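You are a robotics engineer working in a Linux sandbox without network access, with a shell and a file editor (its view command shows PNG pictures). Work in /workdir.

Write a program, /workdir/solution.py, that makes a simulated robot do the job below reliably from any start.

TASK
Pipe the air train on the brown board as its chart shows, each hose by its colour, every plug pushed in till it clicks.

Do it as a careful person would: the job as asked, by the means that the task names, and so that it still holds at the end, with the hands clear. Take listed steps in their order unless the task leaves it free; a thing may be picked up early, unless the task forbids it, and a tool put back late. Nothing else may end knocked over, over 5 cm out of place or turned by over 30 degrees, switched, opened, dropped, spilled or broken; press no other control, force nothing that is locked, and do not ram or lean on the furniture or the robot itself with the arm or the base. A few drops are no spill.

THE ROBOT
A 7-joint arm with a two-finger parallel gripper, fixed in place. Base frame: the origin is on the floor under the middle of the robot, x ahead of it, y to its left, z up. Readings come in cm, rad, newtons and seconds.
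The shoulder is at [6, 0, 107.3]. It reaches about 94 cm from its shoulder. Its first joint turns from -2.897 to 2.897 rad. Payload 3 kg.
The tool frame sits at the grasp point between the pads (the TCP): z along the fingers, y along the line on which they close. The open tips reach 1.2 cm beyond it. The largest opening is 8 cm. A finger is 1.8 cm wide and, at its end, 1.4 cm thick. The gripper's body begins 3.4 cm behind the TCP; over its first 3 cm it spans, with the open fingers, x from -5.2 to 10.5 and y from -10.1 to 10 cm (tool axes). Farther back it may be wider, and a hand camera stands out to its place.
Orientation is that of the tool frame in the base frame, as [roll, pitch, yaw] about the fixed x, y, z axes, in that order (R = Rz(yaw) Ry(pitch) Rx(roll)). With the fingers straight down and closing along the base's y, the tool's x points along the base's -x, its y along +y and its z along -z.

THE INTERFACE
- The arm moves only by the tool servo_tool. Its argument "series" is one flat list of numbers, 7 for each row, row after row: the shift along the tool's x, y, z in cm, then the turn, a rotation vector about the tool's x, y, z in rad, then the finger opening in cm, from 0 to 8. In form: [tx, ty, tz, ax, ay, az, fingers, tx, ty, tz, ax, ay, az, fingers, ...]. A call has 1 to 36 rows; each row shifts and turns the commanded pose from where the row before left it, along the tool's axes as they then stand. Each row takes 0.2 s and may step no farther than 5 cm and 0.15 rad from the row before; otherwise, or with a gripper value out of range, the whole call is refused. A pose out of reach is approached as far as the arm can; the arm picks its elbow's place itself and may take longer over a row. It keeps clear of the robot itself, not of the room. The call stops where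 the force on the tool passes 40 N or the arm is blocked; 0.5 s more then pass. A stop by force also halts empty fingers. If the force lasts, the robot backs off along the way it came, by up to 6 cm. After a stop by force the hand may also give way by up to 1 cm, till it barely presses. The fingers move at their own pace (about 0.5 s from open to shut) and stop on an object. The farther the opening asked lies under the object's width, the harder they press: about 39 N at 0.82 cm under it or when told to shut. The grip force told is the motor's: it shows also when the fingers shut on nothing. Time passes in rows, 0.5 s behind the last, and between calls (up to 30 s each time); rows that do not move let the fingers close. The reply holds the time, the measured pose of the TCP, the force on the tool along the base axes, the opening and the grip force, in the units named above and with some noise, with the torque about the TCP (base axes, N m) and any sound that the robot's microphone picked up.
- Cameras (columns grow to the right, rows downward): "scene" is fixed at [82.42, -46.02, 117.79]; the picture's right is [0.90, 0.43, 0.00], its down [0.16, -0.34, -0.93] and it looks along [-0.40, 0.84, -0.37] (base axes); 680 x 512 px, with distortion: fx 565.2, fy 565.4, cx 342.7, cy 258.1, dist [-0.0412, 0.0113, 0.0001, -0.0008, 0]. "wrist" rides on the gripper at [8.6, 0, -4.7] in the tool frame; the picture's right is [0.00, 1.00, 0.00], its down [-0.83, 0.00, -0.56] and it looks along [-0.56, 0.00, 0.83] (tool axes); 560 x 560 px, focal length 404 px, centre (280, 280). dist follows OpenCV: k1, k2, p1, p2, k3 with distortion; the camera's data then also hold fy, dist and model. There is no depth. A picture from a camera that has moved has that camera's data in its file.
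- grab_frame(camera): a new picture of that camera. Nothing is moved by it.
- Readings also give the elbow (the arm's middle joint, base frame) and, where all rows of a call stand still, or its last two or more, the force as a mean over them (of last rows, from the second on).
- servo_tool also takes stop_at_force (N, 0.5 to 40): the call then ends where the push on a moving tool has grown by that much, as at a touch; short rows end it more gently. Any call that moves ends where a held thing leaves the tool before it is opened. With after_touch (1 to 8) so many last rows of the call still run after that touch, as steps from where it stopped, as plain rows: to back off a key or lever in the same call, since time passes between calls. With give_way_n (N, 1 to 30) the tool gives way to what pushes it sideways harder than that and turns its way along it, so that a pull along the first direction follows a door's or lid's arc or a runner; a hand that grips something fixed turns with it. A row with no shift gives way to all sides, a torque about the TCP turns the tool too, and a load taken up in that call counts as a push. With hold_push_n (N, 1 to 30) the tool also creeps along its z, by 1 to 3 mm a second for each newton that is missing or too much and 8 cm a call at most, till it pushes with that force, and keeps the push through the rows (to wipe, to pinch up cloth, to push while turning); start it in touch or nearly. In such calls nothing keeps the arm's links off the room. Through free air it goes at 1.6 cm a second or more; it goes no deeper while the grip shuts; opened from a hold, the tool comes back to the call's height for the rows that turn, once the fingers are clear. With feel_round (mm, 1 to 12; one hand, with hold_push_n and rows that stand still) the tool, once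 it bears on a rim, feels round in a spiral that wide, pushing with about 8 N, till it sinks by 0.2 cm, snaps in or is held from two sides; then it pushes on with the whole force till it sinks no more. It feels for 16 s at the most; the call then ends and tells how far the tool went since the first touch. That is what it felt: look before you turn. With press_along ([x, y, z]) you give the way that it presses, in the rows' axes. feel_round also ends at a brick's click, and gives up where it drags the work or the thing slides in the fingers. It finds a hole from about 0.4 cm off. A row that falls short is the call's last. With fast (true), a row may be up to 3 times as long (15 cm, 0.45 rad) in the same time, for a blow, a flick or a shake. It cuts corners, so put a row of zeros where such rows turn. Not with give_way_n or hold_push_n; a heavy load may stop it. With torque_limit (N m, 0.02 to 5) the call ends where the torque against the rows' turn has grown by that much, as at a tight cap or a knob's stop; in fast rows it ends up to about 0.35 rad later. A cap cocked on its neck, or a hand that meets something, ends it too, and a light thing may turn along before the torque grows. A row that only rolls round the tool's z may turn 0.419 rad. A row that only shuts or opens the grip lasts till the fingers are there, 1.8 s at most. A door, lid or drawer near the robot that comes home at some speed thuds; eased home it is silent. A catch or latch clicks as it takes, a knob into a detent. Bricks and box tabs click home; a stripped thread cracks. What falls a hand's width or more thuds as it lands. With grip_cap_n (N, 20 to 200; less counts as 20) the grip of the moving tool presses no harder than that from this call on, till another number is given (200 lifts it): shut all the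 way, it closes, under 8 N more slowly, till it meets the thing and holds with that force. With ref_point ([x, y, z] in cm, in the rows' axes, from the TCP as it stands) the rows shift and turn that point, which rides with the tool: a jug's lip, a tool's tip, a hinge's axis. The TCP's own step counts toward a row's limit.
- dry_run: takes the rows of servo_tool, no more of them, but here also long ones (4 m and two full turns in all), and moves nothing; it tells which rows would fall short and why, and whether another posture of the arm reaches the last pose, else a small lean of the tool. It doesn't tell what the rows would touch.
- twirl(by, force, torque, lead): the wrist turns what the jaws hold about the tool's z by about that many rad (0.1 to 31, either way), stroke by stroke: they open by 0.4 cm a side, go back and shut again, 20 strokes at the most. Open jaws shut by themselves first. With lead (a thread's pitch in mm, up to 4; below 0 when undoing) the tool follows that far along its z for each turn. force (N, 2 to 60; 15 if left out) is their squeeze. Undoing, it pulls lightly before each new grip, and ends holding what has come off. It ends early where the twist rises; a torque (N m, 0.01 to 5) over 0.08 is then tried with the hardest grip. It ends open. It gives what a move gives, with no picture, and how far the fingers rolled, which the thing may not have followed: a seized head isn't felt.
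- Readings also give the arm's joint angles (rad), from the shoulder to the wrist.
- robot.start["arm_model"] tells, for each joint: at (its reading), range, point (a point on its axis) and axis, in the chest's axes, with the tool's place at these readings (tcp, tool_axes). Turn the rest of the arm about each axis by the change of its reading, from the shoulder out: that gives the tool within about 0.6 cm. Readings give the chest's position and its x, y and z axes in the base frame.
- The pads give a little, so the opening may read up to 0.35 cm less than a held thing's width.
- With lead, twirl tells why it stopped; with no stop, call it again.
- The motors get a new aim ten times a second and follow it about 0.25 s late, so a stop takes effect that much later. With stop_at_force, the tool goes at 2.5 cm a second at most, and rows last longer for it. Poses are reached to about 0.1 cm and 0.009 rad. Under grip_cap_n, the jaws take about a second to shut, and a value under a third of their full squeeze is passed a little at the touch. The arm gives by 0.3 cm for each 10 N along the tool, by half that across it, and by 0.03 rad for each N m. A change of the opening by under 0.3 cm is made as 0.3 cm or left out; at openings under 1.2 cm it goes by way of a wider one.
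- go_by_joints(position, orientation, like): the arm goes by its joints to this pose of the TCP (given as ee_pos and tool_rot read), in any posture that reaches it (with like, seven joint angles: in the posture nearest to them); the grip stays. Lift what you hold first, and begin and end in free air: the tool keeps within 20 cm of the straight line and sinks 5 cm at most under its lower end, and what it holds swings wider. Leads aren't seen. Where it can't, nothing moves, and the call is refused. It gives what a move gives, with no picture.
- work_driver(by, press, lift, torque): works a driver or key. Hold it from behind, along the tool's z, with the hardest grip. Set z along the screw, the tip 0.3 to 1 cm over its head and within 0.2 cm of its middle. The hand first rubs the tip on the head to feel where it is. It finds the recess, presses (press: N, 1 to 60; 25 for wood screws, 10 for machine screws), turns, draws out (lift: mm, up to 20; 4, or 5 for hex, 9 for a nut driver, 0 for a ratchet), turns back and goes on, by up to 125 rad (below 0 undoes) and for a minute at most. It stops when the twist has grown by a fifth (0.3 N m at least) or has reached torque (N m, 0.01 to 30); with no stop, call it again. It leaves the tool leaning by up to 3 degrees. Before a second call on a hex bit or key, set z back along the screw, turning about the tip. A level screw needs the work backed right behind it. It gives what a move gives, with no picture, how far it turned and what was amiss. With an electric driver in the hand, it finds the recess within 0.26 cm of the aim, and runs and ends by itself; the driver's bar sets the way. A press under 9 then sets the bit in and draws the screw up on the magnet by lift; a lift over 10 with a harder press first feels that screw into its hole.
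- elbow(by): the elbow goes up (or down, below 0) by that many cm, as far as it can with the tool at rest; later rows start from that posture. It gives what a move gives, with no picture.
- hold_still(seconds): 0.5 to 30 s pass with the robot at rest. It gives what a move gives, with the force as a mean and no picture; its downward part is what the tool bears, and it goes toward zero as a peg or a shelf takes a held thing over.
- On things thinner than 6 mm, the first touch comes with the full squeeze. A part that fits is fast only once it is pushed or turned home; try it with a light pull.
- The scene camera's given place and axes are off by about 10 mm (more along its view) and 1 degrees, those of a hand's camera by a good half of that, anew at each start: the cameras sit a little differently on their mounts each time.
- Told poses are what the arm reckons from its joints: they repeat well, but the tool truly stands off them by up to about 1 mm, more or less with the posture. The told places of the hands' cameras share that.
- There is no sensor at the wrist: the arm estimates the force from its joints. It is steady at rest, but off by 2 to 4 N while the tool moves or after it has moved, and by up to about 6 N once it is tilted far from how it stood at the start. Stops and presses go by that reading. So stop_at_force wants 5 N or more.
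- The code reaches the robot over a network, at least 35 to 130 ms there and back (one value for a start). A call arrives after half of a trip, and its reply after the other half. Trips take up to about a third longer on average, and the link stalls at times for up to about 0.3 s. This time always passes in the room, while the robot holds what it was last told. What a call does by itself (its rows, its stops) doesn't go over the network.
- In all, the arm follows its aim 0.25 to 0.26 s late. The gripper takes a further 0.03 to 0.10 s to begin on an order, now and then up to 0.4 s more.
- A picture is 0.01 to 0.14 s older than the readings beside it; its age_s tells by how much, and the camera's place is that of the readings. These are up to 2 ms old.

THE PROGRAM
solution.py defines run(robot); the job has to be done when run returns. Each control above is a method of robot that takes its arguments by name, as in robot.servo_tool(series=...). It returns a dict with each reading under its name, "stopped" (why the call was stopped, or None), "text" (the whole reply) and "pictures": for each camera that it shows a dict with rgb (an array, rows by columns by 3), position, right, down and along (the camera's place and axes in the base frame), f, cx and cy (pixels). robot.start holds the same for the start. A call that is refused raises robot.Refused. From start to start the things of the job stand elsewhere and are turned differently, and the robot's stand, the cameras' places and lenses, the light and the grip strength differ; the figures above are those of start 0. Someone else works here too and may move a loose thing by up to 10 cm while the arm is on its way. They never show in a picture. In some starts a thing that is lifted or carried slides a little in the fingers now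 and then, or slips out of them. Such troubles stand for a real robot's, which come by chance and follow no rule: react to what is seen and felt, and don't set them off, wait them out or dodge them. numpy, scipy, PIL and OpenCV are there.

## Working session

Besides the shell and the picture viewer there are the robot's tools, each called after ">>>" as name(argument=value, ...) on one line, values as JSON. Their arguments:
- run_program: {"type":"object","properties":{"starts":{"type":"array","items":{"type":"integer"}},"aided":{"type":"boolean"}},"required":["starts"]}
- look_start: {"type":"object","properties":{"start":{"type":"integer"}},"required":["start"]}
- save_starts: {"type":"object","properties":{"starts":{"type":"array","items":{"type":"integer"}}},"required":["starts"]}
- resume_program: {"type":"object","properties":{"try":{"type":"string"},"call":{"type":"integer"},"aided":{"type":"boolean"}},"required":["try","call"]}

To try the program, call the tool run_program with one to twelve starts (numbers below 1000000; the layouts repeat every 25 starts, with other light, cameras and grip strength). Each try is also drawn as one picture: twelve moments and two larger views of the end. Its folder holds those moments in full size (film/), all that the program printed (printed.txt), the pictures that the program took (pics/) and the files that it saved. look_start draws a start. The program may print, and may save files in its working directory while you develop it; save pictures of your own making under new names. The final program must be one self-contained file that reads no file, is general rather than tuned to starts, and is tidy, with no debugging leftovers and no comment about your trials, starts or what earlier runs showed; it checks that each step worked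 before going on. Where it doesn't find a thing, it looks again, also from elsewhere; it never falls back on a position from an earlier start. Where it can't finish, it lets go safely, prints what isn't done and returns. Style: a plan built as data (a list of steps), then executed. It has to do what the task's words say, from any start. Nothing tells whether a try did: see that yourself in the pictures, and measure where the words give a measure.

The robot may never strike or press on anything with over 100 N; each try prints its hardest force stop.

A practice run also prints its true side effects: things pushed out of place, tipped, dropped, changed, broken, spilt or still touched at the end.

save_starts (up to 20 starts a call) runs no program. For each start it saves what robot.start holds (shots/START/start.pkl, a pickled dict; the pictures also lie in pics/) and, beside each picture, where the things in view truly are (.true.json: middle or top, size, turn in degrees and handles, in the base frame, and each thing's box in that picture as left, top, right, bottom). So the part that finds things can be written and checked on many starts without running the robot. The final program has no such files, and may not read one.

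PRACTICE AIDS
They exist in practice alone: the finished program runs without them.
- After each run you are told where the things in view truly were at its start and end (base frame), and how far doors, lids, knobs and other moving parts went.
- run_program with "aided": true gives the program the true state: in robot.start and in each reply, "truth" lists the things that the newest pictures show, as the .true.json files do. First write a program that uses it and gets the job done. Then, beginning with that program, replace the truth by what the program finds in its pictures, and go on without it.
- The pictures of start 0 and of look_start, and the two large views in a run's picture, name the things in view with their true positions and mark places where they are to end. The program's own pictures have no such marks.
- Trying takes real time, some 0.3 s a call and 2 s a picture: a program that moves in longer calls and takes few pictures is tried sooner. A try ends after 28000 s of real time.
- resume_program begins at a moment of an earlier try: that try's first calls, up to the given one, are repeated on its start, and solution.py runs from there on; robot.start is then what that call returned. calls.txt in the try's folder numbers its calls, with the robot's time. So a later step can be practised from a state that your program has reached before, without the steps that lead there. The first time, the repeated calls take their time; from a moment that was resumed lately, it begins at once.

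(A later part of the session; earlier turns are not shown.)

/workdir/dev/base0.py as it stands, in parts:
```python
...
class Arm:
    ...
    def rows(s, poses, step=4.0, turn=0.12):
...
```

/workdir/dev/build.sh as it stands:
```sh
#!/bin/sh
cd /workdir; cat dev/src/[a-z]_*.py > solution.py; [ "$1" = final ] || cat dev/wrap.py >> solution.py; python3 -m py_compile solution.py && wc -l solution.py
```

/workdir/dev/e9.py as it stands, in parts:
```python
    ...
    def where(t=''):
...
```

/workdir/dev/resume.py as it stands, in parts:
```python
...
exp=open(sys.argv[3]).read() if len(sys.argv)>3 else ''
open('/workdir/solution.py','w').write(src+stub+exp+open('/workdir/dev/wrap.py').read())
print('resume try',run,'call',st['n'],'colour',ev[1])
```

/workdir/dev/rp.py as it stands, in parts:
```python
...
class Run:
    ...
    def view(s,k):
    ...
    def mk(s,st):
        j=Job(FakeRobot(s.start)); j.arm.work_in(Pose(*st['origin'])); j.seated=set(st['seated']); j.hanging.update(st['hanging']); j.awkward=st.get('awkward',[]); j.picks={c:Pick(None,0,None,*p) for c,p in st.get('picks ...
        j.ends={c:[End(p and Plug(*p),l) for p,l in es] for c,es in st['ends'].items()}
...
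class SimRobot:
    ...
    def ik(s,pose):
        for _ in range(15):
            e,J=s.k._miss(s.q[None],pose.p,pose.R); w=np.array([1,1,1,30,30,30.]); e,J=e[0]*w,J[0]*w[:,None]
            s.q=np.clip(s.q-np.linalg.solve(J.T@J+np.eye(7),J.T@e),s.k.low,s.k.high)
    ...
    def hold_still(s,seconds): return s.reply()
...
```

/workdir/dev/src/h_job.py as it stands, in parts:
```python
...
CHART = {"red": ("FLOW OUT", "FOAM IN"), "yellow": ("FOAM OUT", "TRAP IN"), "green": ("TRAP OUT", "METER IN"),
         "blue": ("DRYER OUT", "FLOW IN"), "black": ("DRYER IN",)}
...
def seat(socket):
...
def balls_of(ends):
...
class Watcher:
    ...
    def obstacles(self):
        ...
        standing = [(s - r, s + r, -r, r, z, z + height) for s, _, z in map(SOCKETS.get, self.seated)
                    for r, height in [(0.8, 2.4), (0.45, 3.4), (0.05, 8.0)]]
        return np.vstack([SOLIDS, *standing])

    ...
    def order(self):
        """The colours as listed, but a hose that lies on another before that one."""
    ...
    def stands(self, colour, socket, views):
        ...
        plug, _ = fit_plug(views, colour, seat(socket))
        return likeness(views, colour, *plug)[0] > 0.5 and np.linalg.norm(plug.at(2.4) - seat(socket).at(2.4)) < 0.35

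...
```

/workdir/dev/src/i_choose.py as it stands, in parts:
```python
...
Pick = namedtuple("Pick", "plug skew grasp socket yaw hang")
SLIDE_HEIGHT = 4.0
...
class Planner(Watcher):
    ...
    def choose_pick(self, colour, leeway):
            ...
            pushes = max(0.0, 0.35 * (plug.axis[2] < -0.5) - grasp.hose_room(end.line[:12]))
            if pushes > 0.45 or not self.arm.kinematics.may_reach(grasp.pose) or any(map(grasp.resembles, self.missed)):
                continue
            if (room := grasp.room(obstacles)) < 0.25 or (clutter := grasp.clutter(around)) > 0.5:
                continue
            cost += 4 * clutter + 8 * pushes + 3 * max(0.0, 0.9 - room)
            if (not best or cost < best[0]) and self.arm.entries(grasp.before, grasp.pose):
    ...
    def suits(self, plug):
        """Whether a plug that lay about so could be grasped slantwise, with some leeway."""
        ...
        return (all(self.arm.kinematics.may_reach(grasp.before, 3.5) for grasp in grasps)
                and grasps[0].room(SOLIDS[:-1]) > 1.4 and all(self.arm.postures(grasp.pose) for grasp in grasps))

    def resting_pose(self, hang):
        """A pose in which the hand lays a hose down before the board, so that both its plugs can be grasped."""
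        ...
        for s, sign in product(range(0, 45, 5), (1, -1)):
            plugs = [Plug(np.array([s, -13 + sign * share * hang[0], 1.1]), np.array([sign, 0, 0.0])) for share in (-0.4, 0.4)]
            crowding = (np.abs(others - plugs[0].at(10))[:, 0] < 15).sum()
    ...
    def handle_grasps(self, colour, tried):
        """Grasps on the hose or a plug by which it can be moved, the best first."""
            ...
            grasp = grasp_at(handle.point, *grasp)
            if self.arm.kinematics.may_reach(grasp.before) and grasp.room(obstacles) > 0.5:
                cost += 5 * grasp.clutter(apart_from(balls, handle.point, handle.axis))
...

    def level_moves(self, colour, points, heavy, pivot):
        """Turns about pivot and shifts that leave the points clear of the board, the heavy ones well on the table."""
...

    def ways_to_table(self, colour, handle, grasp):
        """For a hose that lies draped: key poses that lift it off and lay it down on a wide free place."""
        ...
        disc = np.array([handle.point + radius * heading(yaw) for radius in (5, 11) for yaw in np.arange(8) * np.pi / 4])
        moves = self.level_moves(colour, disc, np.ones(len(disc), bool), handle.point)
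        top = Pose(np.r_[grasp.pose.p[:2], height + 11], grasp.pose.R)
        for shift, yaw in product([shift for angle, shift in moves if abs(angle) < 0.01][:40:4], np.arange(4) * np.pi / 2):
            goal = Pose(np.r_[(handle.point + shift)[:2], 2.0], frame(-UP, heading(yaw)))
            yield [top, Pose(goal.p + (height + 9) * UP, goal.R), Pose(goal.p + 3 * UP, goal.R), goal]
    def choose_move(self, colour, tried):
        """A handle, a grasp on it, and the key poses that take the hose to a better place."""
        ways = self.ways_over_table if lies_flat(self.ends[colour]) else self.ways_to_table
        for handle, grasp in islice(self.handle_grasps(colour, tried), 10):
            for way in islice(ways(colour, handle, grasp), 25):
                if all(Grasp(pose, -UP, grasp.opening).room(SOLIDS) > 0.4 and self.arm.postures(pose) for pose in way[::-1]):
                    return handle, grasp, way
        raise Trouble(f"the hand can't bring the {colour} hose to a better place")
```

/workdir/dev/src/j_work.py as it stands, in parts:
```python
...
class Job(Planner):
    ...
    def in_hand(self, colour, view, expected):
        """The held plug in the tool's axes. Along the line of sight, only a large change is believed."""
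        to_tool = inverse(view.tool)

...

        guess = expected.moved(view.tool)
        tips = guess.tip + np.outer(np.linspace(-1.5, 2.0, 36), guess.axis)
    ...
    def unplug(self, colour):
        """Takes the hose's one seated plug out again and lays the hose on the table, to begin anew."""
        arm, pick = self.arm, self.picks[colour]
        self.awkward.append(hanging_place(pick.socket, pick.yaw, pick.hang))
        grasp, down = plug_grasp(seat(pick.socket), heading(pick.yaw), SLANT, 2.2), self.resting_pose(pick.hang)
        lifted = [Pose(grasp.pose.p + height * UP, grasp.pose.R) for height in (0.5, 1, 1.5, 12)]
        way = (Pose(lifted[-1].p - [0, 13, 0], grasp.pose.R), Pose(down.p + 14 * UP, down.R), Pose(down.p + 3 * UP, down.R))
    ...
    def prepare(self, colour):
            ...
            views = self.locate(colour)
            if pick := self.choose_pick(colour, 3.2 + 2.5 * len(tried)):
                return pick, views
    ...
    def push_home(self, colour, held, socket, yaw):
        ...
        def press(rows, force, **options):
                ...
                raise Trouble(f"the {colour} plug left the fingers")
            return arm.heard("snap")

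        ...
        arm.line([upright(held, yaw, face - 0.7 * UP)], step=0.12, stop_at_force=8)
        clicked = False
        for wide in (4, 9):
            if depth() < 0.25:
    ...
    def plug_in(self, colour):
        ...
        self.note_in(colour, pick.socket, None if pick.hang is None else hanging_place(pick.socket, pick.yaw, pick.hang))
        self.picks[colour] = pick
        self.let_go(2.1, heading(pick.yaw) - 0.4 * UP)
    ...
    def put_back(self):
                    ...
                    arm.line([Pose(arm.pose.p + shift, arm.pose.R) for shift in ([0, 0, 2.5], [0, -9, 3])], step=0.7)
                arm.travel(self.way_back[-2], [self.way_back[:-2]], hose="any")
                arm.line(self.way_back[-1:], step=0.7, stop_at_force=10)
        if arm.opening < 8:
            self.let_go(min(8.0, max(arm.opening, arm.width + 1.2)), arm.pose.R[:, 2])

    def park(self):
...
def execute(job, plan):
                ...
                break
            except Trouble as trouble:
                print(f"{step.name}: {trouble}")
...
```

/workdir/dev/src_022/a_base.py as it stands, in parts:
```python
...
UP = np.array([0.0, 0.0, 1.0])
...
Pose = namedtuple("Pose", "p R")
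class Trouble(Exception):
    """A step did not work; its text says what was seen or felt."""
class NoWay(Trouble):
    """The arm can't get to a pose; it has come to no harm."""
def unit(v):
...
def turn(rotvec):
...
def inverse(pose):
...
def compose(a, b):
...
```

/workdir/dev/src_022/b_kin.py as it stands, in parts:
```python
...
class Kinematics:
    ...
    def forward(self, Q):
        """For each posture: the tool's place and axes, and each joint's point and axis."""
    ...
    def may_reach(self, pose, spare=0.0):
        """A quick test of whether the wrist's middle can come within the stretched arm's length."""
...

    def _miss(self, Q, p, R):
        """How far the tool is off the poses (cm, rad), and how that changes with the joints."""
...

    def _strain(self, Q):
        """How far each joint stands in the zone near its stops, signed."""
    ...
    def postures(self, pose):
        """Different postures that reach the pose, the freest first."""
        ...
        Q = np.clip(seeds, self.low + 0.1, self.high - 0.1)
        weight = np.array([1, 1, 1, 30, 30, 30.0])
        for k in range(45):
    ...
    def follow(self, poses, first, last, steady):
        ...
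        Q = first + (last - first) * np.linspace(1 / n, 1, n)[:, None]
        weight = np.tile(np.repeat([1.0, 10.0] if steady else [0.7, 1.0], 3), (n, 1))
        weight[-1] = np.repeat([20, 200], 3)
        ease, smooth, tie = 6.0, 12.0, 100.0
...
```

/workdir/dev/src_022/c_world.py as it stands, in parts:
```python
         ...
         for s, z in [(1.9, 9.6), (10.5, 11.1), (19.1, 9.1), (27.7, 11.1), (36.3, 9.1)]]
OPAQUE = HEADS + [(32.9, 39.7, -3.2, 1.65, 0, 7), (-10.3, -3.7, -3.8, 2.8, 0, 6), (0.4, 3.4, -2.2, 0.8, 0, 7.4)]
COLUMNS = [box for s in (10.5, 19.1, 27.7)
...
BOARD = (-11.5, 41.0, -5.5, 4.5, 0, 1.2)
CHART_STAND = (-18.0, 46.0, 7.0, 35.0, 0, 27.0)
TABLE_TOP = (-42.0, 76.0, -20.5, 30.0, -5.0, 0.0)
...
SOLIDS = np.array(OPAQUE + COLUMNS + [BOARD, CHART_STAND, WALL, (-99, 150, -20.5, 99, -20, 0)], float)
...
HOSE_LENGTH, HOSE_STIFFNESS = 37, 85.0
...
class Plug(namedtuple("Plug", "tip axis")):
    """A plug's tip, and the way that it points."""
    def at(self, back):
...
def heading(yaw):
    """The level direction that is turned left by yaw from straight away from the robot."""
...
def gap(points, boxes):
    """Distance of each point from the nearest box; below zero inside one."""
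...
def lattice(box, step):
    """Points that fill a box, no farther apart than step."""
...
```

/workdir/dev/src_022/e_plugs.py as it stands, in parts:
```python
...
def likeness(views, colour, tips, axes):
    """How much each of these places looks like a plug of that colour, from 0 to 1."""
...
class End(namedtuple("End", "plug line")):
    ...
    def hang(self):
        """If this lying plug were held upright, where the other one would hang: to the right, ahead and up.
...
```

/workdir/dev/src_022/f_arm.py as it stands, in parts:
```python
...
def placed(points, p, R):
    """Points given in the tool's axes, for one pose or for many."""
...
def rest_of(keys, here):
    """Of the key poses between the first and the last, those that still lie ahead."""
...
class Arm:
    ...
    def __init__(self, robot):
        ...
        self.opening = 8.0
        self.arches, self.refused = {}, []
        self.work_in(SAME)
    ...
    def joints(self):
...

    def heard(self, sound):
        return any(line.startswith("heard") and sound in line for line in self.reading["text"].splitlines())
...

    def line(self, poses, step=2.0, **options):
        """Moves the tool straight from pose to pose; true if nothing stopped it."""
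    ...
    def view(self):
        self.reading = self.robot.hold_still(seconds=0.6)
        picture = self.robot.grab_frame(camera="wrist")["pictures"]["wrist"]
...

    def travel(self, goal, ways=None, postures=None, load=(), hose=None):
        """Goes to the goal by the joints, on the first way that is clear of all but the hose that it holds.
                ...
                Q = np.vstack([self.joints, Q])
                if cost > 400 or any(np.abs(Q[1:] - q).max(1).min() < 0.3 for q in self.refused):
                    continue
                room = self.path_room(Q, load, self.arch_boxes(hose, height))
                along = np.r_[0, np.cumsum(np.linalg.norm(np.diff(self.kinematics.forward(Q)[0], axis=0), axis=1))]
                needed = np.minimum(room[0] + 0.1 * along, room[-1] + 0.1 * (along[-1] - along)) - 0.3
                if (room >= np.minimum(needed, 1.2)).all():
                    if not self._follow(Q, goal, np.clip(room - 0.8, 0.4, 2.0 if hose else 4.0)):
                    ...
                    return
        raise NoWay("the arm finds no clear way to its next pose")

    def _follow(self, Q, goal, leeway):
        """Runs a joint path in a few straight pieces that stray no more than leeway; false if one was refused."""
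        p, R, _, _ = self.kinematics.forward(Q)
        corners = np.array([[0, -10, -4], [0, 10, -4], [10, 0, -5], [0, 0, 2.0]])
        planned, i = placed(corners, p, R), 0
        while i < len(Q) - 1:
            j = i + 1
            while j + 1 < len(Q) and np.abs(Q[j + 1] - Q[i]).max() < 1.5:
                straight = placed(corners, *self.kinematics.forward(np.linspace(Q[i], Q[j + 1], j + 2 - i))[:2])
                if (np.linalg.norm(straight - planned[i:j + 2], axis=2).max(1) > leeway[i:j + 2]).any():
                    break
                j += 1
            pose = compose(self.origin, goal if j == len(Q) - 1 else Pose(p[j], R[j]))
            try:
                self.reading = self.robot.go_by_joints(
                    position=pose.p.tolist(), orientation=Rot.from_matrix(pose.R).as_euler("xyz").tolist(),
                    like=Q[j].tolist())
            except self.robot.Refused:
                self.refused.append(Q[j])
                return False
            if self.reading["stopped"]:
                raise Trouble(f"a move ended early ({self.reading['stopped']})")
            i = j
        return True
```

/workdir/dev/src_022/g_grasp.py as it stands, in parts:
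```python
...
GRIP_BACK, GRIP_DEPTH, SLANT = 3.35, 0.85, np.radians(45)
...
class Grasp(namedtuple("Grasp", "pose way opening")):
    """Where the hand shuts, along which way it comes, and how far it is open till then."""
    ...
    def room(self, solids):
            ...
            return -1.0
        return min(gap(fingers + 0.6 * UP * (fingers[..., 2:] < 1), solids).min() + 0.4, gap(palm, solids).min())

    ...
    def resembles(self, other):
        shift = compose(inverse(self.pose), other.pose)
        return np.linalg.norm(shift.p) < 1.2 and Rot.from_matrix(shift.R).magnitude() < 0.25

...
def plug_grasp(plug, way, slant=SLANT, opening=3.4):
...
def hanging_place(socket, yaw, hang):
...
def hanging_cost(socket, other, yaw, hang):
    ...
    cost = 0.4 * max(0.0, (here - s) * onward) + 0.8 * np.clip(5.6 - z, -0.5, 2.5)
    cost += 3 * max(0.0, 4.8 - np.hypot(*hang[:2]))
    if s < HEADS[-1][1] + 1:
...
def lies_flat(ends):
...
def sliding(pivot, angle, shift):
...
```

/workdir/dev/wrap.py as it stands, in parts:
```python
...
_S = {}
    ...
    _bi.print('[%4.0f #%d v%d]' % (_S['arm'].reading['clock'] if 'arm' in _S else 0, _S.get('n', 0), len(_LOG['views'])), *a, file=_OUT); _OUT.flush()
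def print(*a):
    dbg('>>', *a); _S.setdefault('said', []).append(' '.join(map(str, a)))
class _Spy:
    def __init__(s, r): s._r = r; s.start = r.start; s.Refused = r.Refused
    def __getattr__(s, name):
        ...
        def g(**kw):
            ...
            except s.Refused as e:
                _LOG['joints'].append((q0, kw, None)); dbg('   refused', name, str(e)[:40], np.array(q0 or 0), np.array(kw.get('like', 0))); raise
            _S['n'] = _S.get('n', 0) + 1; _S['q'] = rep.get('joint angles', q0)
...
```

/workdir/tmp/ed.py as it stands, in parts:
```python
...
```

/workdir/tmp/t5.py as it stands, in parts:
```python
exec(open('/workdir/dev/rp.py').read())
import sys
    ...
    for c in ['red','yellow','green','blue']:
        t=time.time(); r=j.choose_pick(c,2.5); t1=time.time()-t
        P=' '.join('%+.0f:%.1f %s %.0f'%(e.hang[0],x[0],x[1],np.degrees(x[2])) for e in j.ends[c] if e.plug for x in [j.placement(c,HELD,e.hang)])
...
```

View /workdir/tmp/m.png

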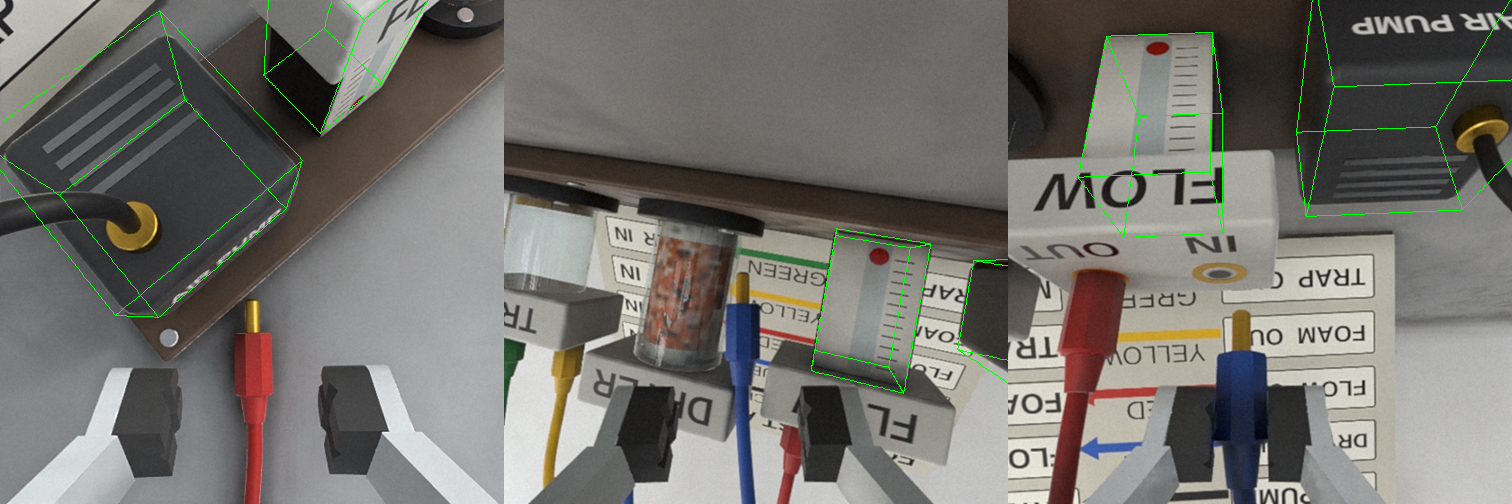

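```bash
cd /workdir; cat > tmp/e30.py <<'E'
exec(open('/workdir/tmp/ed.py').read())
# ---- kinematics
cut('b_kin','    def _miss(self','    def _strain','''    def fold(self, P, A):
        """How far the forearm keeps from the upper arm, and how that changes with the joints."""
        forearm, upper_arm = P[:, 5] + 3.8 * A[:, 5] - 15.7 * A[:, 4], P[:, 1] + 2.6 * A[:, 1] + 18.5 * A[:, 2]
        slope = (np.cross(A, forearm[:, None] - P) * unit(forearm - upper_arm)[:, None]).sum(2)
        return np.linalg.norm(forearm - upper_arm, axis=1) - 18.5, slope * [0, 0, 1, 1, 1, 0, 0]

    def _miss(self, Q, p, R):
        """How far the tool is off the poses (cm, rad) and the arm folded too tightly; and the slopes of these."""
        p1, R1, P, A = self.forward(Q)
        room, slope = self.fold(P, A)
        error = np.c_[p1 - p, Rot.from_matrix(R1 @ np.swapaxes(R, -1, -2)).as_rotvec(), np.minimum(room - 1, 0)]
        slopes = np.concatenate([np.cross(A, p1[:, None] - P), A, (slope * (room < 1)[:, None])[..., None]], 2)
        return error, slopes.transpose(0, 2, 1)

''')
sub('b_kin','np.array([1, 1, 1, 30, 30, 30.0])','np.array([1, 1, 1, 30, 30, 30, 1.0])')
sub('b_kin','''np.tile(np.repeat([1.0, 10.0] if steady else [0.7, 1.0], 3), (n, 1))
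        weight[-1] = np.repeat([20, 200], 3)''','''np.tile(np.repeat([1.0, 10.0, 4.0] if steady else [0.7, 1.0, 4.0], [3, 3, 1]), (n, 1))
        weight[-1, :6] = np.repeat([20, 200], 3)''')
sub('/workdir/dev/rp.py','e,J=e[0]*w,J[0]*w[:,None]','e,J=e[0,:6]*w,J[0,:6]*w[:,None]')
# ---- world
sub('c_world','(-10.3, -3.7, -3.8, 2.8, 0, 6), (0.4, 3.4, -2.2, 0.8, 0, 7.4)]','(-10.4, -3.5, -3.9, 2.9, 0, 6), (0.0, 3.8, -2.3, 1.5, 0, 7.4)]')
# ---- arm
sub('f_arm','self.arches, self.refused = {}, []','self.arches, self.sounds = {}, ""')
cut('f_arm','    def heard(self','    def line(self','''    def order(self, control, **arguments):
        """Calls one of the robot's controls, and keeps its readings and what was heard."""
        self.reading = getattr(self.robot, control)(**arguments)
        self.sounds += "".join(line for line in self.reading["text"].splitlines() if line.startswith("heard"))

    def servo(self, rows, **options):
        """Runs rows of shifts and turns; true if nothing stopped them."""
        for first in range(0, len(rows), 36):
            series = [float(x) for row in rows[first:first + 36] for x in (*row, self.opening)]
            self.order("servo_tool", series=series, **options)
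            if self.reading["stopped"]:
                return False
        return True

''')
sub('f_arm','self.reading = self.robot.hold_still(seconds=0.6)','self.order("hold_still", seconds=0.6)')
sub('f_arm','''    def travel(self, goal, ways=None, postures=None, load=(), hose=None):''','''    def travel(self, goal, ways=None, postures=None, load=(), hose=None, tries=4):''')
sub('f_arm','''                if cost > 400 or any(np.abs(Q[1:] - q).max(1).min() < 0.3 for q in self.refused):
                    continue
''','''                if cost > 400 or np.abs(np.diff(Q, axis=0)).max() > 1.2:
                    continue
''')
cut('f_arm','                if (room >= np.minimum(needed, 1.2)).all():','        raise NoWay("the arm finds','''                if (room >= np.minimum(needed, 1.2)).all() and tries:
                    if not self._follow(Q, goal, np.clip(room - 0.8, 0.4, 2.0 if hose else 4.0)):
                        ways = ways and [rest_of([start, *keys, goal], self.pose) for keys in ways]
                        self.travel(goal, ways, postures, load, hose, tries - 1)
                    return
''')
cut('f_arm','    def _follow(self',None,'''    def _follow(self, Q, goal, leeway):
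        """Runs a joint path in a few straight pieces that stray no more than leeway; false if the arm left it."""
        p, R, _, _ = self.kinematics.forward(Q)
        poses = [*map(Pose, p[:-1], R[:-1]), goal]
        corners = np.array([[0, -10, -4], [0, 10, -4], [10, 0, -5], [0, 0, 2.0]])
        planned, i = placed(corners, p, R), 0
        while i < len(Q) - 1:
            j = i + 1
            while j + 1 < len(Q) and np.abs(Q[j + 1] - Q[i]).max() < 1.3:
                straight = placed(corners, *self.kinematics.forward(np.linspace(Q[i], Q[j + 1], j + 2 - i))[:2])
                if (np.linalg.norm(straight - planned[i:j + 2], axis=2).max(1) > leeway[i:j + 2]).any():
                    break
                j += 1
            while j > i and not self._go(poses[j], Q[j]):
                j = (i + j) // 2
            if j == i:
                j += 1
                self.line([poses[j]], step=1.5, stop_at_force=15)
            if self.reading["stopped"]:
                raise Trouble(f"a move ended early ({self.reading['stopped']})")
            if np.abs(self.joints - Q[j]).max() > 0.6 or np.linalg.norm(self.pose.p - poses[j].p) > 1:
                return False
            i = j
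        return True

    def _go(self, pose, posture):
        """One move by the joints; false if the robot refuses it."""
        p, R = compose(self.origin, pose)
        with suppress(self.robot.Refused):
            self.order("go_by_joints", position=p.tolist(), orientation=Rot.from_matrix(R).as_euler("xyz").tolist(),
                       like=posture.tolist())
            return True
        return False
''')
# ---- grasps
sub('g_grasp','solids).min() + 0.4, gap(palm','solids).min() + 0.2, gap(palm')
sub('g_grasp','''        return np.linalg.norm(shift.p) < 1.2 and Rot.from_matrix(shift.R).magnitude() < 0.25''','''        return np.linalg.norm(shift.p) < 1.0 and Rot.from_matrix(shift.R).magnitude() < 0.2''')
sub('g_grasp','3 * max(0.0, 4.8 - np.hypot(*hang[:2]))','3 * max(0.0, 3.5 - np.hypot(*hang[:2]))')
# ---- watcher
sub('h_job','(0.45, 3.4), (0.05, 8.0)]','(0.45, 3.4), (0.2, 4.4)]')
sub('h_job','''        return likeness(views, colour, *plug)[0] > 0.5 and np.linalg.norm(plug.at(2.4) - seat(socket).at(2.4)) < 0.35''','''        off = plug.at(2.4) - seat(socket).at(2.4)
        return likeness(views, colour, *plug)[0] > 0.45 and np.hypot(*off[:2]) < 0.6 and off[2] < 0.45''')
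# ---- planner
sub('i_choose','''            if pushes > 0.45 or not self.arm.kinematics.may_reach(grasp.pose) or any(map(grasp.resembles, self.missed)):
                continue
''','''            missed = sum(map(grasp.resembles, self.missed))
            if pushes > 0.45 or missed > 1 or not self.arm.kinematics.may_reach(grasp.pose):
                continue
''')
sub('i_choose','cost += 4 * clutter + 8 * pushes + 3 * max(0.0, 0.9 - room)','cost += 4 * clutter + 8 * pushes + 2 * missed + (3 + 6 * bool(self.missed)) * max(0.0, 0.8 - room)')
sub('i_choose','(room := grasp.room(obstacles)) < 0.25','(room := grasp.room(obstacles)) < 0.2')
sub('i_choose','grasps[0].room(SOLIDS[:-1]) > 1.4','grasps[0].room(SOLIDS[:-1]) > 1.2')
sub('i_choose','grasp.room(obstacles) > 0.5:','grasp.room(obstacles) > 0.4:')
sub('i_choose','.room(SOLIDS) > 0.4 and','.room(SOLIDS) > 0.3 and')
sub('i_choose','def resting_pose(self, hang):','def resting_pose(self, aside):')
sub('i_choose','sign * share * hang[0], 1.1]','sign * share * aside, 1.1]')
cut('i_choose','    def level_moves(self','    def ways_to_table','''    def level_moves(self, colour, points, heavy, pivot, angles):
        """Turns about pivot and shifts, with their costs, that leave the points clear and the heavy ones inland."""
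        rest = balls_of(sum((ends for other, ends in self.ends.items() if other != colour), []))
        rest = cKDTree(np.vstack([rest[:, :2], [999, 999]]))
        shifts, anchor = lattice((-45, 45, -33, 15, 0, 0), 1.5), self.anchor(colour)
        for angle in np.radians(angles):
            moved = (pivot + shifts[:, None] + (points - pivot) @ turn(UP * angle).T) * [1, 1, 0]
            s, d = moved[..., 0], moved[..., 1]
            inland = np.min([s - TABLE_TOP[0], TABLE_TOP[1] - s, d - TABLE_TOP[2]], 0)
            fine = (gap(moved, [BOARD, CHART_STAND]).min(1) > 1.0) & (inland > np.where(heavy, 3.0, -8)).all(1)
            if anchor is not None:
                fine &= np.abs(np.linalg.norm(moved[:, 0] - anchor, axis=1) - 21) < 7
            crowding = np.maximum(0, 3.5 - rest.query(moved[fine, :, :2], distance_upper_bound=4)[0]) * (1 + 3 * heavy)
            costs = np.linalg.norm(moved[fine] - points * [1, 1, 0], axis=2).mean(1) + 8 * crowding.mean(1)
            costs += (np.maximum(0, np.where(heavy, 6, 1) - inland[fine]) * np.where(heavy, 1.6, 0.6)).max(1)
            yield from ((cost, angle, shift) for cost, shift in zip(costs, shifts[fine]))

    def ways_over_table(self, colour, handle, grasp):
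        """For a hose that lies flat: key poses that slide it to where it suits.

        Held by a plug or by its bend, the hose swings round the other of the two, and draws that after it.
        """
        ends, wanted, loose = self.ends[colour], handle.wanted, self.anchor(colour) is None
        plug = wanted.plug or Plug(wanted.line[0], unit(wanted.line[0] - wanted.line[2]))
        plugs = [end.plug.at(back) for end in ends if end.plug for back in (1.0, 3.0)]
        points = np.vstack([*plugs, wanted.line[:HOSE_LENGTH if loose else 8:3]])
        by_bend = loose and abs(handle.arc - HOSE_LENGTH / 2) < 10
        pivot = plug.at(2.4) if by_bend else wanted.line[:HOSE_LENGTH // 2 + 1][-1]
        beside = [plug.at(2.4) - end.plug.at(2.4) for end in ends if end.plug and end is not wanted and handle.arc < 9]
        outward, moves = unit((handle.point - pivot) * [1, 1, 0]), []
        heavy = np.arange(len(points)) < len(plugs)
        for cost, angle, shift in self.level_moves(colour, points, heavy, pivot, np.arange(-96, 97, 8)):
            ahead = np.cos(angle) * outward + np.sin(angle) * np.array([-outward[1], outward[0], 0])
            slip = np.linalg.norm(shift - max(0.0, shift @ ahead) * ahead)
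            if slip < (1.6 if by_bend else 12):
                moves.append((cost + 2 * slip, len(moves), angle, shift))
        for _, _, angle, shift in sorted(moves)[:1500]:
            motions = [sliding(pivot, angle * share, shift * share) for share in np.linspace(0, 1, 5)]
            step = plug.moved(motions[-1]).at(2.4) - plug.at(2.4)
            if np.linalg.norm(step) + 12 * abs(angle) < 4 or any(np.linalg.norm(x) < 3.6 and step @ unit(x) < 3 for x in beside):
                continue
            if min(gap(placed(points * [1, 1, 0], *x), BOARD).min() for x in motions[2:]) < -0.1:
                continue
            if self.suits(plug.moved(motions[-1])):
                poses = [compose(motion, grasp.pose) for motion in motions]
                yield [Pose(pose.p + SLIDE_HEIGHT * UP, pose.R) for pose in poses] + poses[-1:]

''')
cut('i_choose','        moves = self.level_moves(colour, disc','            goal = Pose(np.r_[(handle','''        moves = sorted(self.level_moves(colour, disc, np.ones(len(disc), bool), handle.point, [0]), key=lambda x: x[0])
        top = Pose(np.r_[grasp.pose.p[:2], height + 11], grasp.pose.R)
        for (_, _, shift), yaw in product(moves[:40:4], np.arange(4) * np.pi / 2):
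''')
cut('i_choose','        ways = self.ways_over_table if','        raise Trouble(f"the hand can','''        for ways in [self.ways_over_table] * int(lies_flat(self.ends[colour])) + [self.ways_to_table]:
            for handle, grasp in islice(self.handle_grasps(colour, tried), 10):
                for way in islice(ways(colour, handle, grasp), 25):
                    if all(Grasp(pose, -UP, grasp.opening).room(SOLIDS) > 0.3 and self.arm.postures(pose)
                           for pose in way[::-1]):
                        return handle, grasp, way
''')
# ---- work
cut('j_work','        to_tool = inverse(view.tool)','        guess = expected.moved','''        to_tool, expected = inverse(view.tool), Plug(expected.tip * [1, 0, 1], unit(expected.axis * [1, 0, 1]))

        def prior(plug):
            plug = plug.moved(to_tool)
            return [plug.at(2.6)[1] / 0.4, *(plug.axis - expected.axis) / [0.03, 0.06, 0.03]]

''')
cut('j_work','        arm, pick = self.arm, self.picks[colour]','        lifted = [Pose','''        arm, pick = self.arm, next(self.picks[socket] for socket in CHART[colour] if socket in self.seated)
        if pick.hang is not None:
            self.awkward.append(hanging_place(pick.socket, pick.yaw, pick.hang))
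        grasp = plug_grasp(seat(pick.socket), heading(pick.yaw), SLANT, 2.2)
        down = self.resting_pose(0 if pick.hang is None else pick.hang[0])
''')
sub('j_work','self.picks[colour] = pick','self.picks[pick.socket] = pick')
sub('j_work','3.2 + 2.5 * len(tried)','4.6 + 2.5 * len(tried)')
sub('j_work','return arm.heard("snap")','return "snap" in arm.sounds')
sub('j_work','''        clicked = False
''','''        clicked, arm.sounds = False, ""
''')
cut('j_work','                arm.travel(self.way_back[-2], [self','        if arm.opening < 8:','''                arm.travel(self.way_back[-2], [self.way_back[:-2]], hose="any")
            arrived = np.linalg.norm(arm.pose.p - self.way_back[-2].p) < 2
            down = self.way_back[-1] if arrived else Pose(np.r_[arm.pose.p[:2], 3], arm.pose.R)
            arm.line([down], step=0.7, stop_at_force=10)
''')
sub('j_work','''            except Trouble as trouble:''','''            except Exception as trouble:''')
sub('/workdir/dev/wrap.py','''def print(*a):
''','''def print(*a):
    import sys
    if sys.exc_info()[0] and not issubclass(sys.exc_info()[0], Trouble): dbg(_tb.format_exc()[-900:]); _S.setdefault('said', []).append('BUG')
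''')
sub('/workdir/dev/wrap.py',"dbg('   refused', name, str(e)[:40], np.array(q0 or 0)","dbg('   refused', np.array(q0 or 0)")
sub('/workdir/dev/rp.py',"j.picks={c:Pick(None,0,None,*p) for c,p","j.picks={p[0]:Pick(None,0,None,*p) for c,p")
E
python tmp/e30.py && dev/build.sh && cat dev/ld2.py && cat dev/resume.py && sed -i 's/choose_pick(c,2.5)/choose_pick(c,4.6)/' tmp/t5.py && (python tmp/t5.py 0 1 2 3 4 > tmp/o1.txt 2>&1 & python tmp/t5.py 5 6 10 12 13 > tmp/o2.txt 2>&1; wait; cat tmp/o1.txt tmp/o2.txt | cut -c1-190)
```

```text
1765 solution.py
exec(open('/workdir/dev/ld.py').read())
def draw(v,plugs,size=None):
    im=np.ascontiguousarray(v.rgb[...,::-1]); k=1
    if size:
        c=np.clip(v.project(plugs[0].at(2.4))[0].astype(int)-size//2,0,560-size); k=400/size
        im=cv2.resize(im[c[1]:c[1]+size,c[0]:c[0]+size],(400,400),interpolation=cv2.INTER_CUBIC)
    else: c=np.zeros(2)
    for p in plugs:
        for x in v.project(outline(p,v)[0])[0]: cv2.circle(im,tuple((((x-c+0.5)*k-0.5)*8).astype(int).tolist()),6,(255,255,0),-1,cv2.LINE_AA,3)
    return im
def truth_plugs(v,origin,colour):
    return [origin.R.T@(np.array(t['centre'])-origin.p) for t in v.truth if t['name']==colour+' hose plug']
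# usage: python dev/resume.py RUN V0 [experiment.py]  -> solution.py that resumes at the 'locate' whose first view is V0
import sys,pickle,base64,glob
run,v0=sys.argv[1],int(sys.argv[2])
log=pickle.load(open('/workdir/runs/%s/log.pkl'%run,'rb'))
ev=[e for e in log['events'] if e[0]=='locate' and e[2]['v']==v0][0]
st=ev[2]
src=''.join(open(f).read() for f in sorted(glob.glob('/workdir/dev/src/[a-z]_*.py')))
stub='''
import pickle as _p, base64 as _b
_ST=_p.loads(_b.b64decode(%r))
def resumed(robot):
    st=_ST; j=Job(robot); j.arm.work_in(Pose(*st['origin'])); j.seated=set(st['seated']); j.hanging.update(st['hanging']); j.awkward=st.get('awkward',[]); j.picks={c:Pick(None,0,None,*p) for c,p in st.get('picks',{}).items()}; j.arm.arches=dict(st['arches']); j.under=st['under']
    j.ends={c:[End(p and Plug(*p),l) for p,l in es] for c,es in st['ends'].items()}
    j.arm.mount=Pose(*st['mount']); j.arm.opening=st['opening']; j.arm.camera_offsets=[Pose(*x) for x in st['offsets']]; _S['arm']=j.arm
    return j
def run(robot):
    job=resumed(robot); order=job.order()
    execute(job,[*(Step(f"pipe the {c} hose",Job.pipe,(c,),5) for c in order),*(Step(f"check the {c} hose",Job.inspect,(c,),3) for c in order),Step("park",Job.park,(),2)])
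    print('left',[s for c in CHART for s in job.free_sockets(c)])
'''%base64.b64encode(pickle.dumps(st))
exp=open(sys.argv[3]).read() if len(sys.argv)>3 else ''
open('/workdir/solution.py','w').write(src+stub+exp+open('/workdir/dev/wrap.py').read())
print('resume try',run,'call',st['n'],'colour',ev[1])
start 0 [ 14.94 -56.32  33.23]
   red +6:5.4 FOAM IN -50 -6:1.3 FOAM IN 50 | skew 0 way [-0.   0.1 -1. ] slant 45 open 3.4 FOAM IN 50 hang [-6.4  0.  -5.6] 0.6s
   yellow -6:1.4 FOAM OUT 50 +6:8.5 FOAM OUT 0 | skew 0 way [-0.   0.1 -1. ] slant 45 open 3.4 FOAM OUT 50 hang [-6.3  0.  -5.7] 0.4s
   green -3:4.8 METER IN 50 +5:3.4 METER IN 0 | skew -16 way [ 0.1  0.1 -1. ] slant 45 open 3.4 METER IN 0 hang [ 4.9  0.  -4. ] 2.2s
   blue +6:7.5 DRYER OUT -30 -7:1.9 DRYER OUT 50 | MOVE -7 arc 2 [51.  6.] by [  4. -15.] turn 16 0.8+3.0s
start 1 [ 15.12 -56.31  33.27]
   red +6:5.3 FOAM IN -50 -8:0.9 FOAM IN 50 | skew -24 way [-0.   0.1 -1. ] slant 45 open 3.4 FOAM IN -40 hang [ 5.8  0.  -6.5] 2.0s
   yellow -2:8.7 FOAM OUT 50 +8:11.0 FOAM OUT 0 | skew 24 way [-0.   0.1 -1. ] slant 45 open 3.4 FOAM OUT 50 hang [-2.2  0.  -4. ] 1.2s
   green -6:4.0 METER IN 50 +7:6.4 METER IN 0 | skew 0 way [-0.1  0.1 -1. ] slant 45 open 3.4 METER IN 50 hang [-5.9  0.  -5.3] 0.4s
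   blue -6:2.3 DRYER OUT 50 +6:7.8 DRYER OUT -30 | skew 0 way [-0. -0. -1.] slant 45 open 3.4 DRYER OUT 50 hang [-6.2  0.  -5.7] 0.8s
start 2 [  5.12 -56.43  33.15]
   red +6:3.7 FOAM IN -50 -7:1.1 FOAM IN 50 | skew 0 way [ 0. -0. -1.] slant 45 open 3.4 FOAM IN -50 hang [ 5.8  0.  -6.3] 0.6s
   yellow -6:1.5 FOAM OUT 50 +6:7.9 FOAM OUT 0 | skew 0 way [-0.   0.1 -1. ] slant 45 open 3.4 FOAM OUT 50 hang [-6.2  0.  -5.9] 0.5s
   green +8:7.1 METER IN 0 +1:14.3 METER IN 0 | skew 0 way [-0.1 -0.  -1. ] slant 35 open 3.4 METER IN -10 hang [  8.2   0.  -11.7] 1.8s
   blue -6:2.1 DRYER OUT 50 the hand can't bring the blue hose to a better place 26.379053592681885
start 3 [ 30.03 -61.28  33.29]
   red +6:6.7 FOAM IN -30 -7:1.0 FOAM IN 50 | skew -24 way [ 0.   0.1 -1. ] slant 45 open 3.4 FOAM IN 50 hang [-6.7  0.  -5.9] 1.3s
   yellow -6:1.5 FOAM OUT 50 +6:8.8 FOAM OUT 0 | skew 0 way [-0.1  0.1 -1. ] slant 45 open 3.4 FOAM OUT 50 hang [-6.2  0.  -5.5] 0.6s
   green +6:5.8 METER IN 0 -6:4.0 METER IN 50 | skew 0 way [ 0. -0. -1.] slant 45 open 3.4 METER IN 50 hang [-6.2  0.  -5.9] 0.4s
   blue +6:7.9 DRYER OUT -10 -6:2.2 DRYER OUT 50 | MOVE -6 arc -2 [50. -2.] by [ 8. -9.] turn 8 1.6+1.6s
start 4 [ 15.03 -51.57  33.26]
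   red -7:1.3 FOAM IN 50 +4:5.0 FOAM IN -40 | skew -8 way [ 0.   0.1 -1. ] slant 45 open 2.4 FOAM IN -40 hang [ 4.3  0.  -5.4] 1.1s
   yellow -5:2.3 FOAM OUT 50 +6:9.5 FOAM OUT 0 | skew 16 way [ 0.   0.1 -1. ] slant 45 open 3.4 FOAM OUT 50 hang [-5.1  0.  -4.9] 0.9s
   green -2:10.7 METER IN 50 +5:4.1 METER IN 0 | MOVE +5 arc 10 [57. -4.] by [4. 2.] turn -24 1.2+1.8s
   blue +6:7.0 DRYER OUT -20 -6:3.3 DRYER OUT 50 | skew 0 way [ 0.  0. -1.] slant 45 open 3.4 DRYER OUT 50 hang [-6.  0. -5.] 0.9s
start 5 [ 10.1  -61.46  33.32]
   red +6:3.9 FOAM IN -50 -6:1.3 FOAM IN 50 | skew -8 way [ 0.   0.1 -1. ] slant 45 open 3.4 FOAM IN 50 hang [-6.4  0.  -5.9] 0.6s
   yellow -6:1.5 FOAM OUT 50 +6:8.6 FOAM OUT 0 | skew 0 way [-0.1  0.  -1. ] slant 40 open 3.4 FOAM OUT 50 hang [-6.1  0.  -5.3] 0.4s
   green +6:6.1 METER IN 0 -6:4.2 METER IN 50 | skew -24 way [-0.  0. -1.] slant 40 open 3.4 METER IN 50 hang [-6.1  0.  -5.9] 0.5s
   blue +6:6.0 DRYER OUT -50 -6:2.4 DRYER OUT 50 | MOVE -6 arc -2 [49. -1.] by [-69. -15.] turn -96 1.2+2.1s
start 6 [  5.03 -56.3   33.29]
   red -6:1.3 FOAM IN 50 +6:4.1 FOAM IN -50 | skew -8 way [ 0.   0.1 -1. ] slant 45 open 3.4 FOAM IN 50 hang [-6.3  0.  -5.6] 0.6s
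   yellow +1:13.4 FOAM OUT 0 +8:11.2 FOAM OUT 0 | skew 24 way [-0.1  0.1 -1. ] slant 45 open 3.4 TRAP IN 10 hang [ 1.  0. -4.] 1.6s
   green +6:5.8 METER IN 0 -6:3.7 METER IN 50 | skew 0 way [-0.1 -0.  -1. ] slant 40 open 3.4 METER IN 50 hang [-6.1  0.  -5.2] 0.9s
   blue -0:15.2 DRYER OUT 0 +8:7.5 DRYER OUT -40 | MOVE +8 arc -2 [44. -8.] by [ 8. -6.] turn 16 1.8+1.6s
start 10 [ 15.08 -51.43  33.31]
   red -6:1.5 FOAM IN 50 +6:5.1 FOAM IN -40 | skew 0 way [-0. -0. -1.] slant 45 open 3.4 FOAM IN -40 hang [ 5.8  0.  -6.8] 1.3s
   yellow +1:14.5 FOAM OUT 0 +8:11.2 FOAM OUT 0 | MOVE +8 arc 18 [44. -8.] by [-14. -21.] turn -80 1.8+1.7s
   green +6:5.7 METER IN 0 -6:4.0 METER IN 50 | skew 0 way [ 0. -0. -1.] slant 45 open 3.4 METER IN 50 hang [-6.3  0.  -6. ] 0.4s
   blue -6:3.2 DRYER OUT 50 +6:7.1 DRYER OUT -20 | MOVE -6 arc -2 [48. -5.] by [ 8. -8.] turn 16 2.6+3.0s
start 12 [  9.99 -66.3   33.15]
   red -6:1.6 FOAM IN 50 +6:3.9 FOAM IN -50 | skew 0 way [-0.  0. -1.] slant 45 open 3.4 FOAM IN -50 hang [ 5.8  0.  -6.5] 0.6s
   yellow -6:1.3 FOAM OUT 50 +6:8.5 FOAM OUT 0 | skew 8 way [-0.   0.1 -1. ] slant 45 open 3.4 FOAM OUT 50 hang [-6.3  0.  -5.7] 0.5s
   green -6:5.2 METER IN 50 -6:5.2 METER IN 50 | skew 0 way [ 0.1  0.1 -1. ] slant 45 open 3.4 METER IN 50 hang [-5.8  0.  -6.5] 0.5s
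   blue -3:7.7 DRYER OUT 50 +3:5.3 FLOW IN -50 | MOVE +3 arc -2 [50. -2.] by [  6. -10.] turn 8 1.6+1.3s
start 13 [ 15.69 -59.5   33.11]
   red +6:3.6 FLOW OUT -50 -6:1.6 FOAM IN 50 | skew 0 way [-0.1  0.1 -1. ] slant 45 open 3.4 FLOW OUT -50 hang [ 5.8  0.  -6.8] 0.6s
   yellow +6:8.2 FOAM OUT 0 -6:1.6 FOAM OUT 50 | skew 0 way [ 0.  0. -1.] slant 45 open 3.4 FOAM OUT 50 hang [-6.1  0.  -5.8] 0.5s
   green -6:3.7 METER IN 50 +6:5.7 METER IN 0 | skew 0 way [-0.1 -0.1 -1. ] slant 45 open 3.4 METER IN 50 hang [-6.3  0.  -5.6] 0.5s
   blue -7:2.4 DRYER OUT 50 +8:2.8 FLOW IN -50 | MOVE -7 arc -2 [51. -1.] by [  3. -13.] turn 8 0.7+1.8s
```

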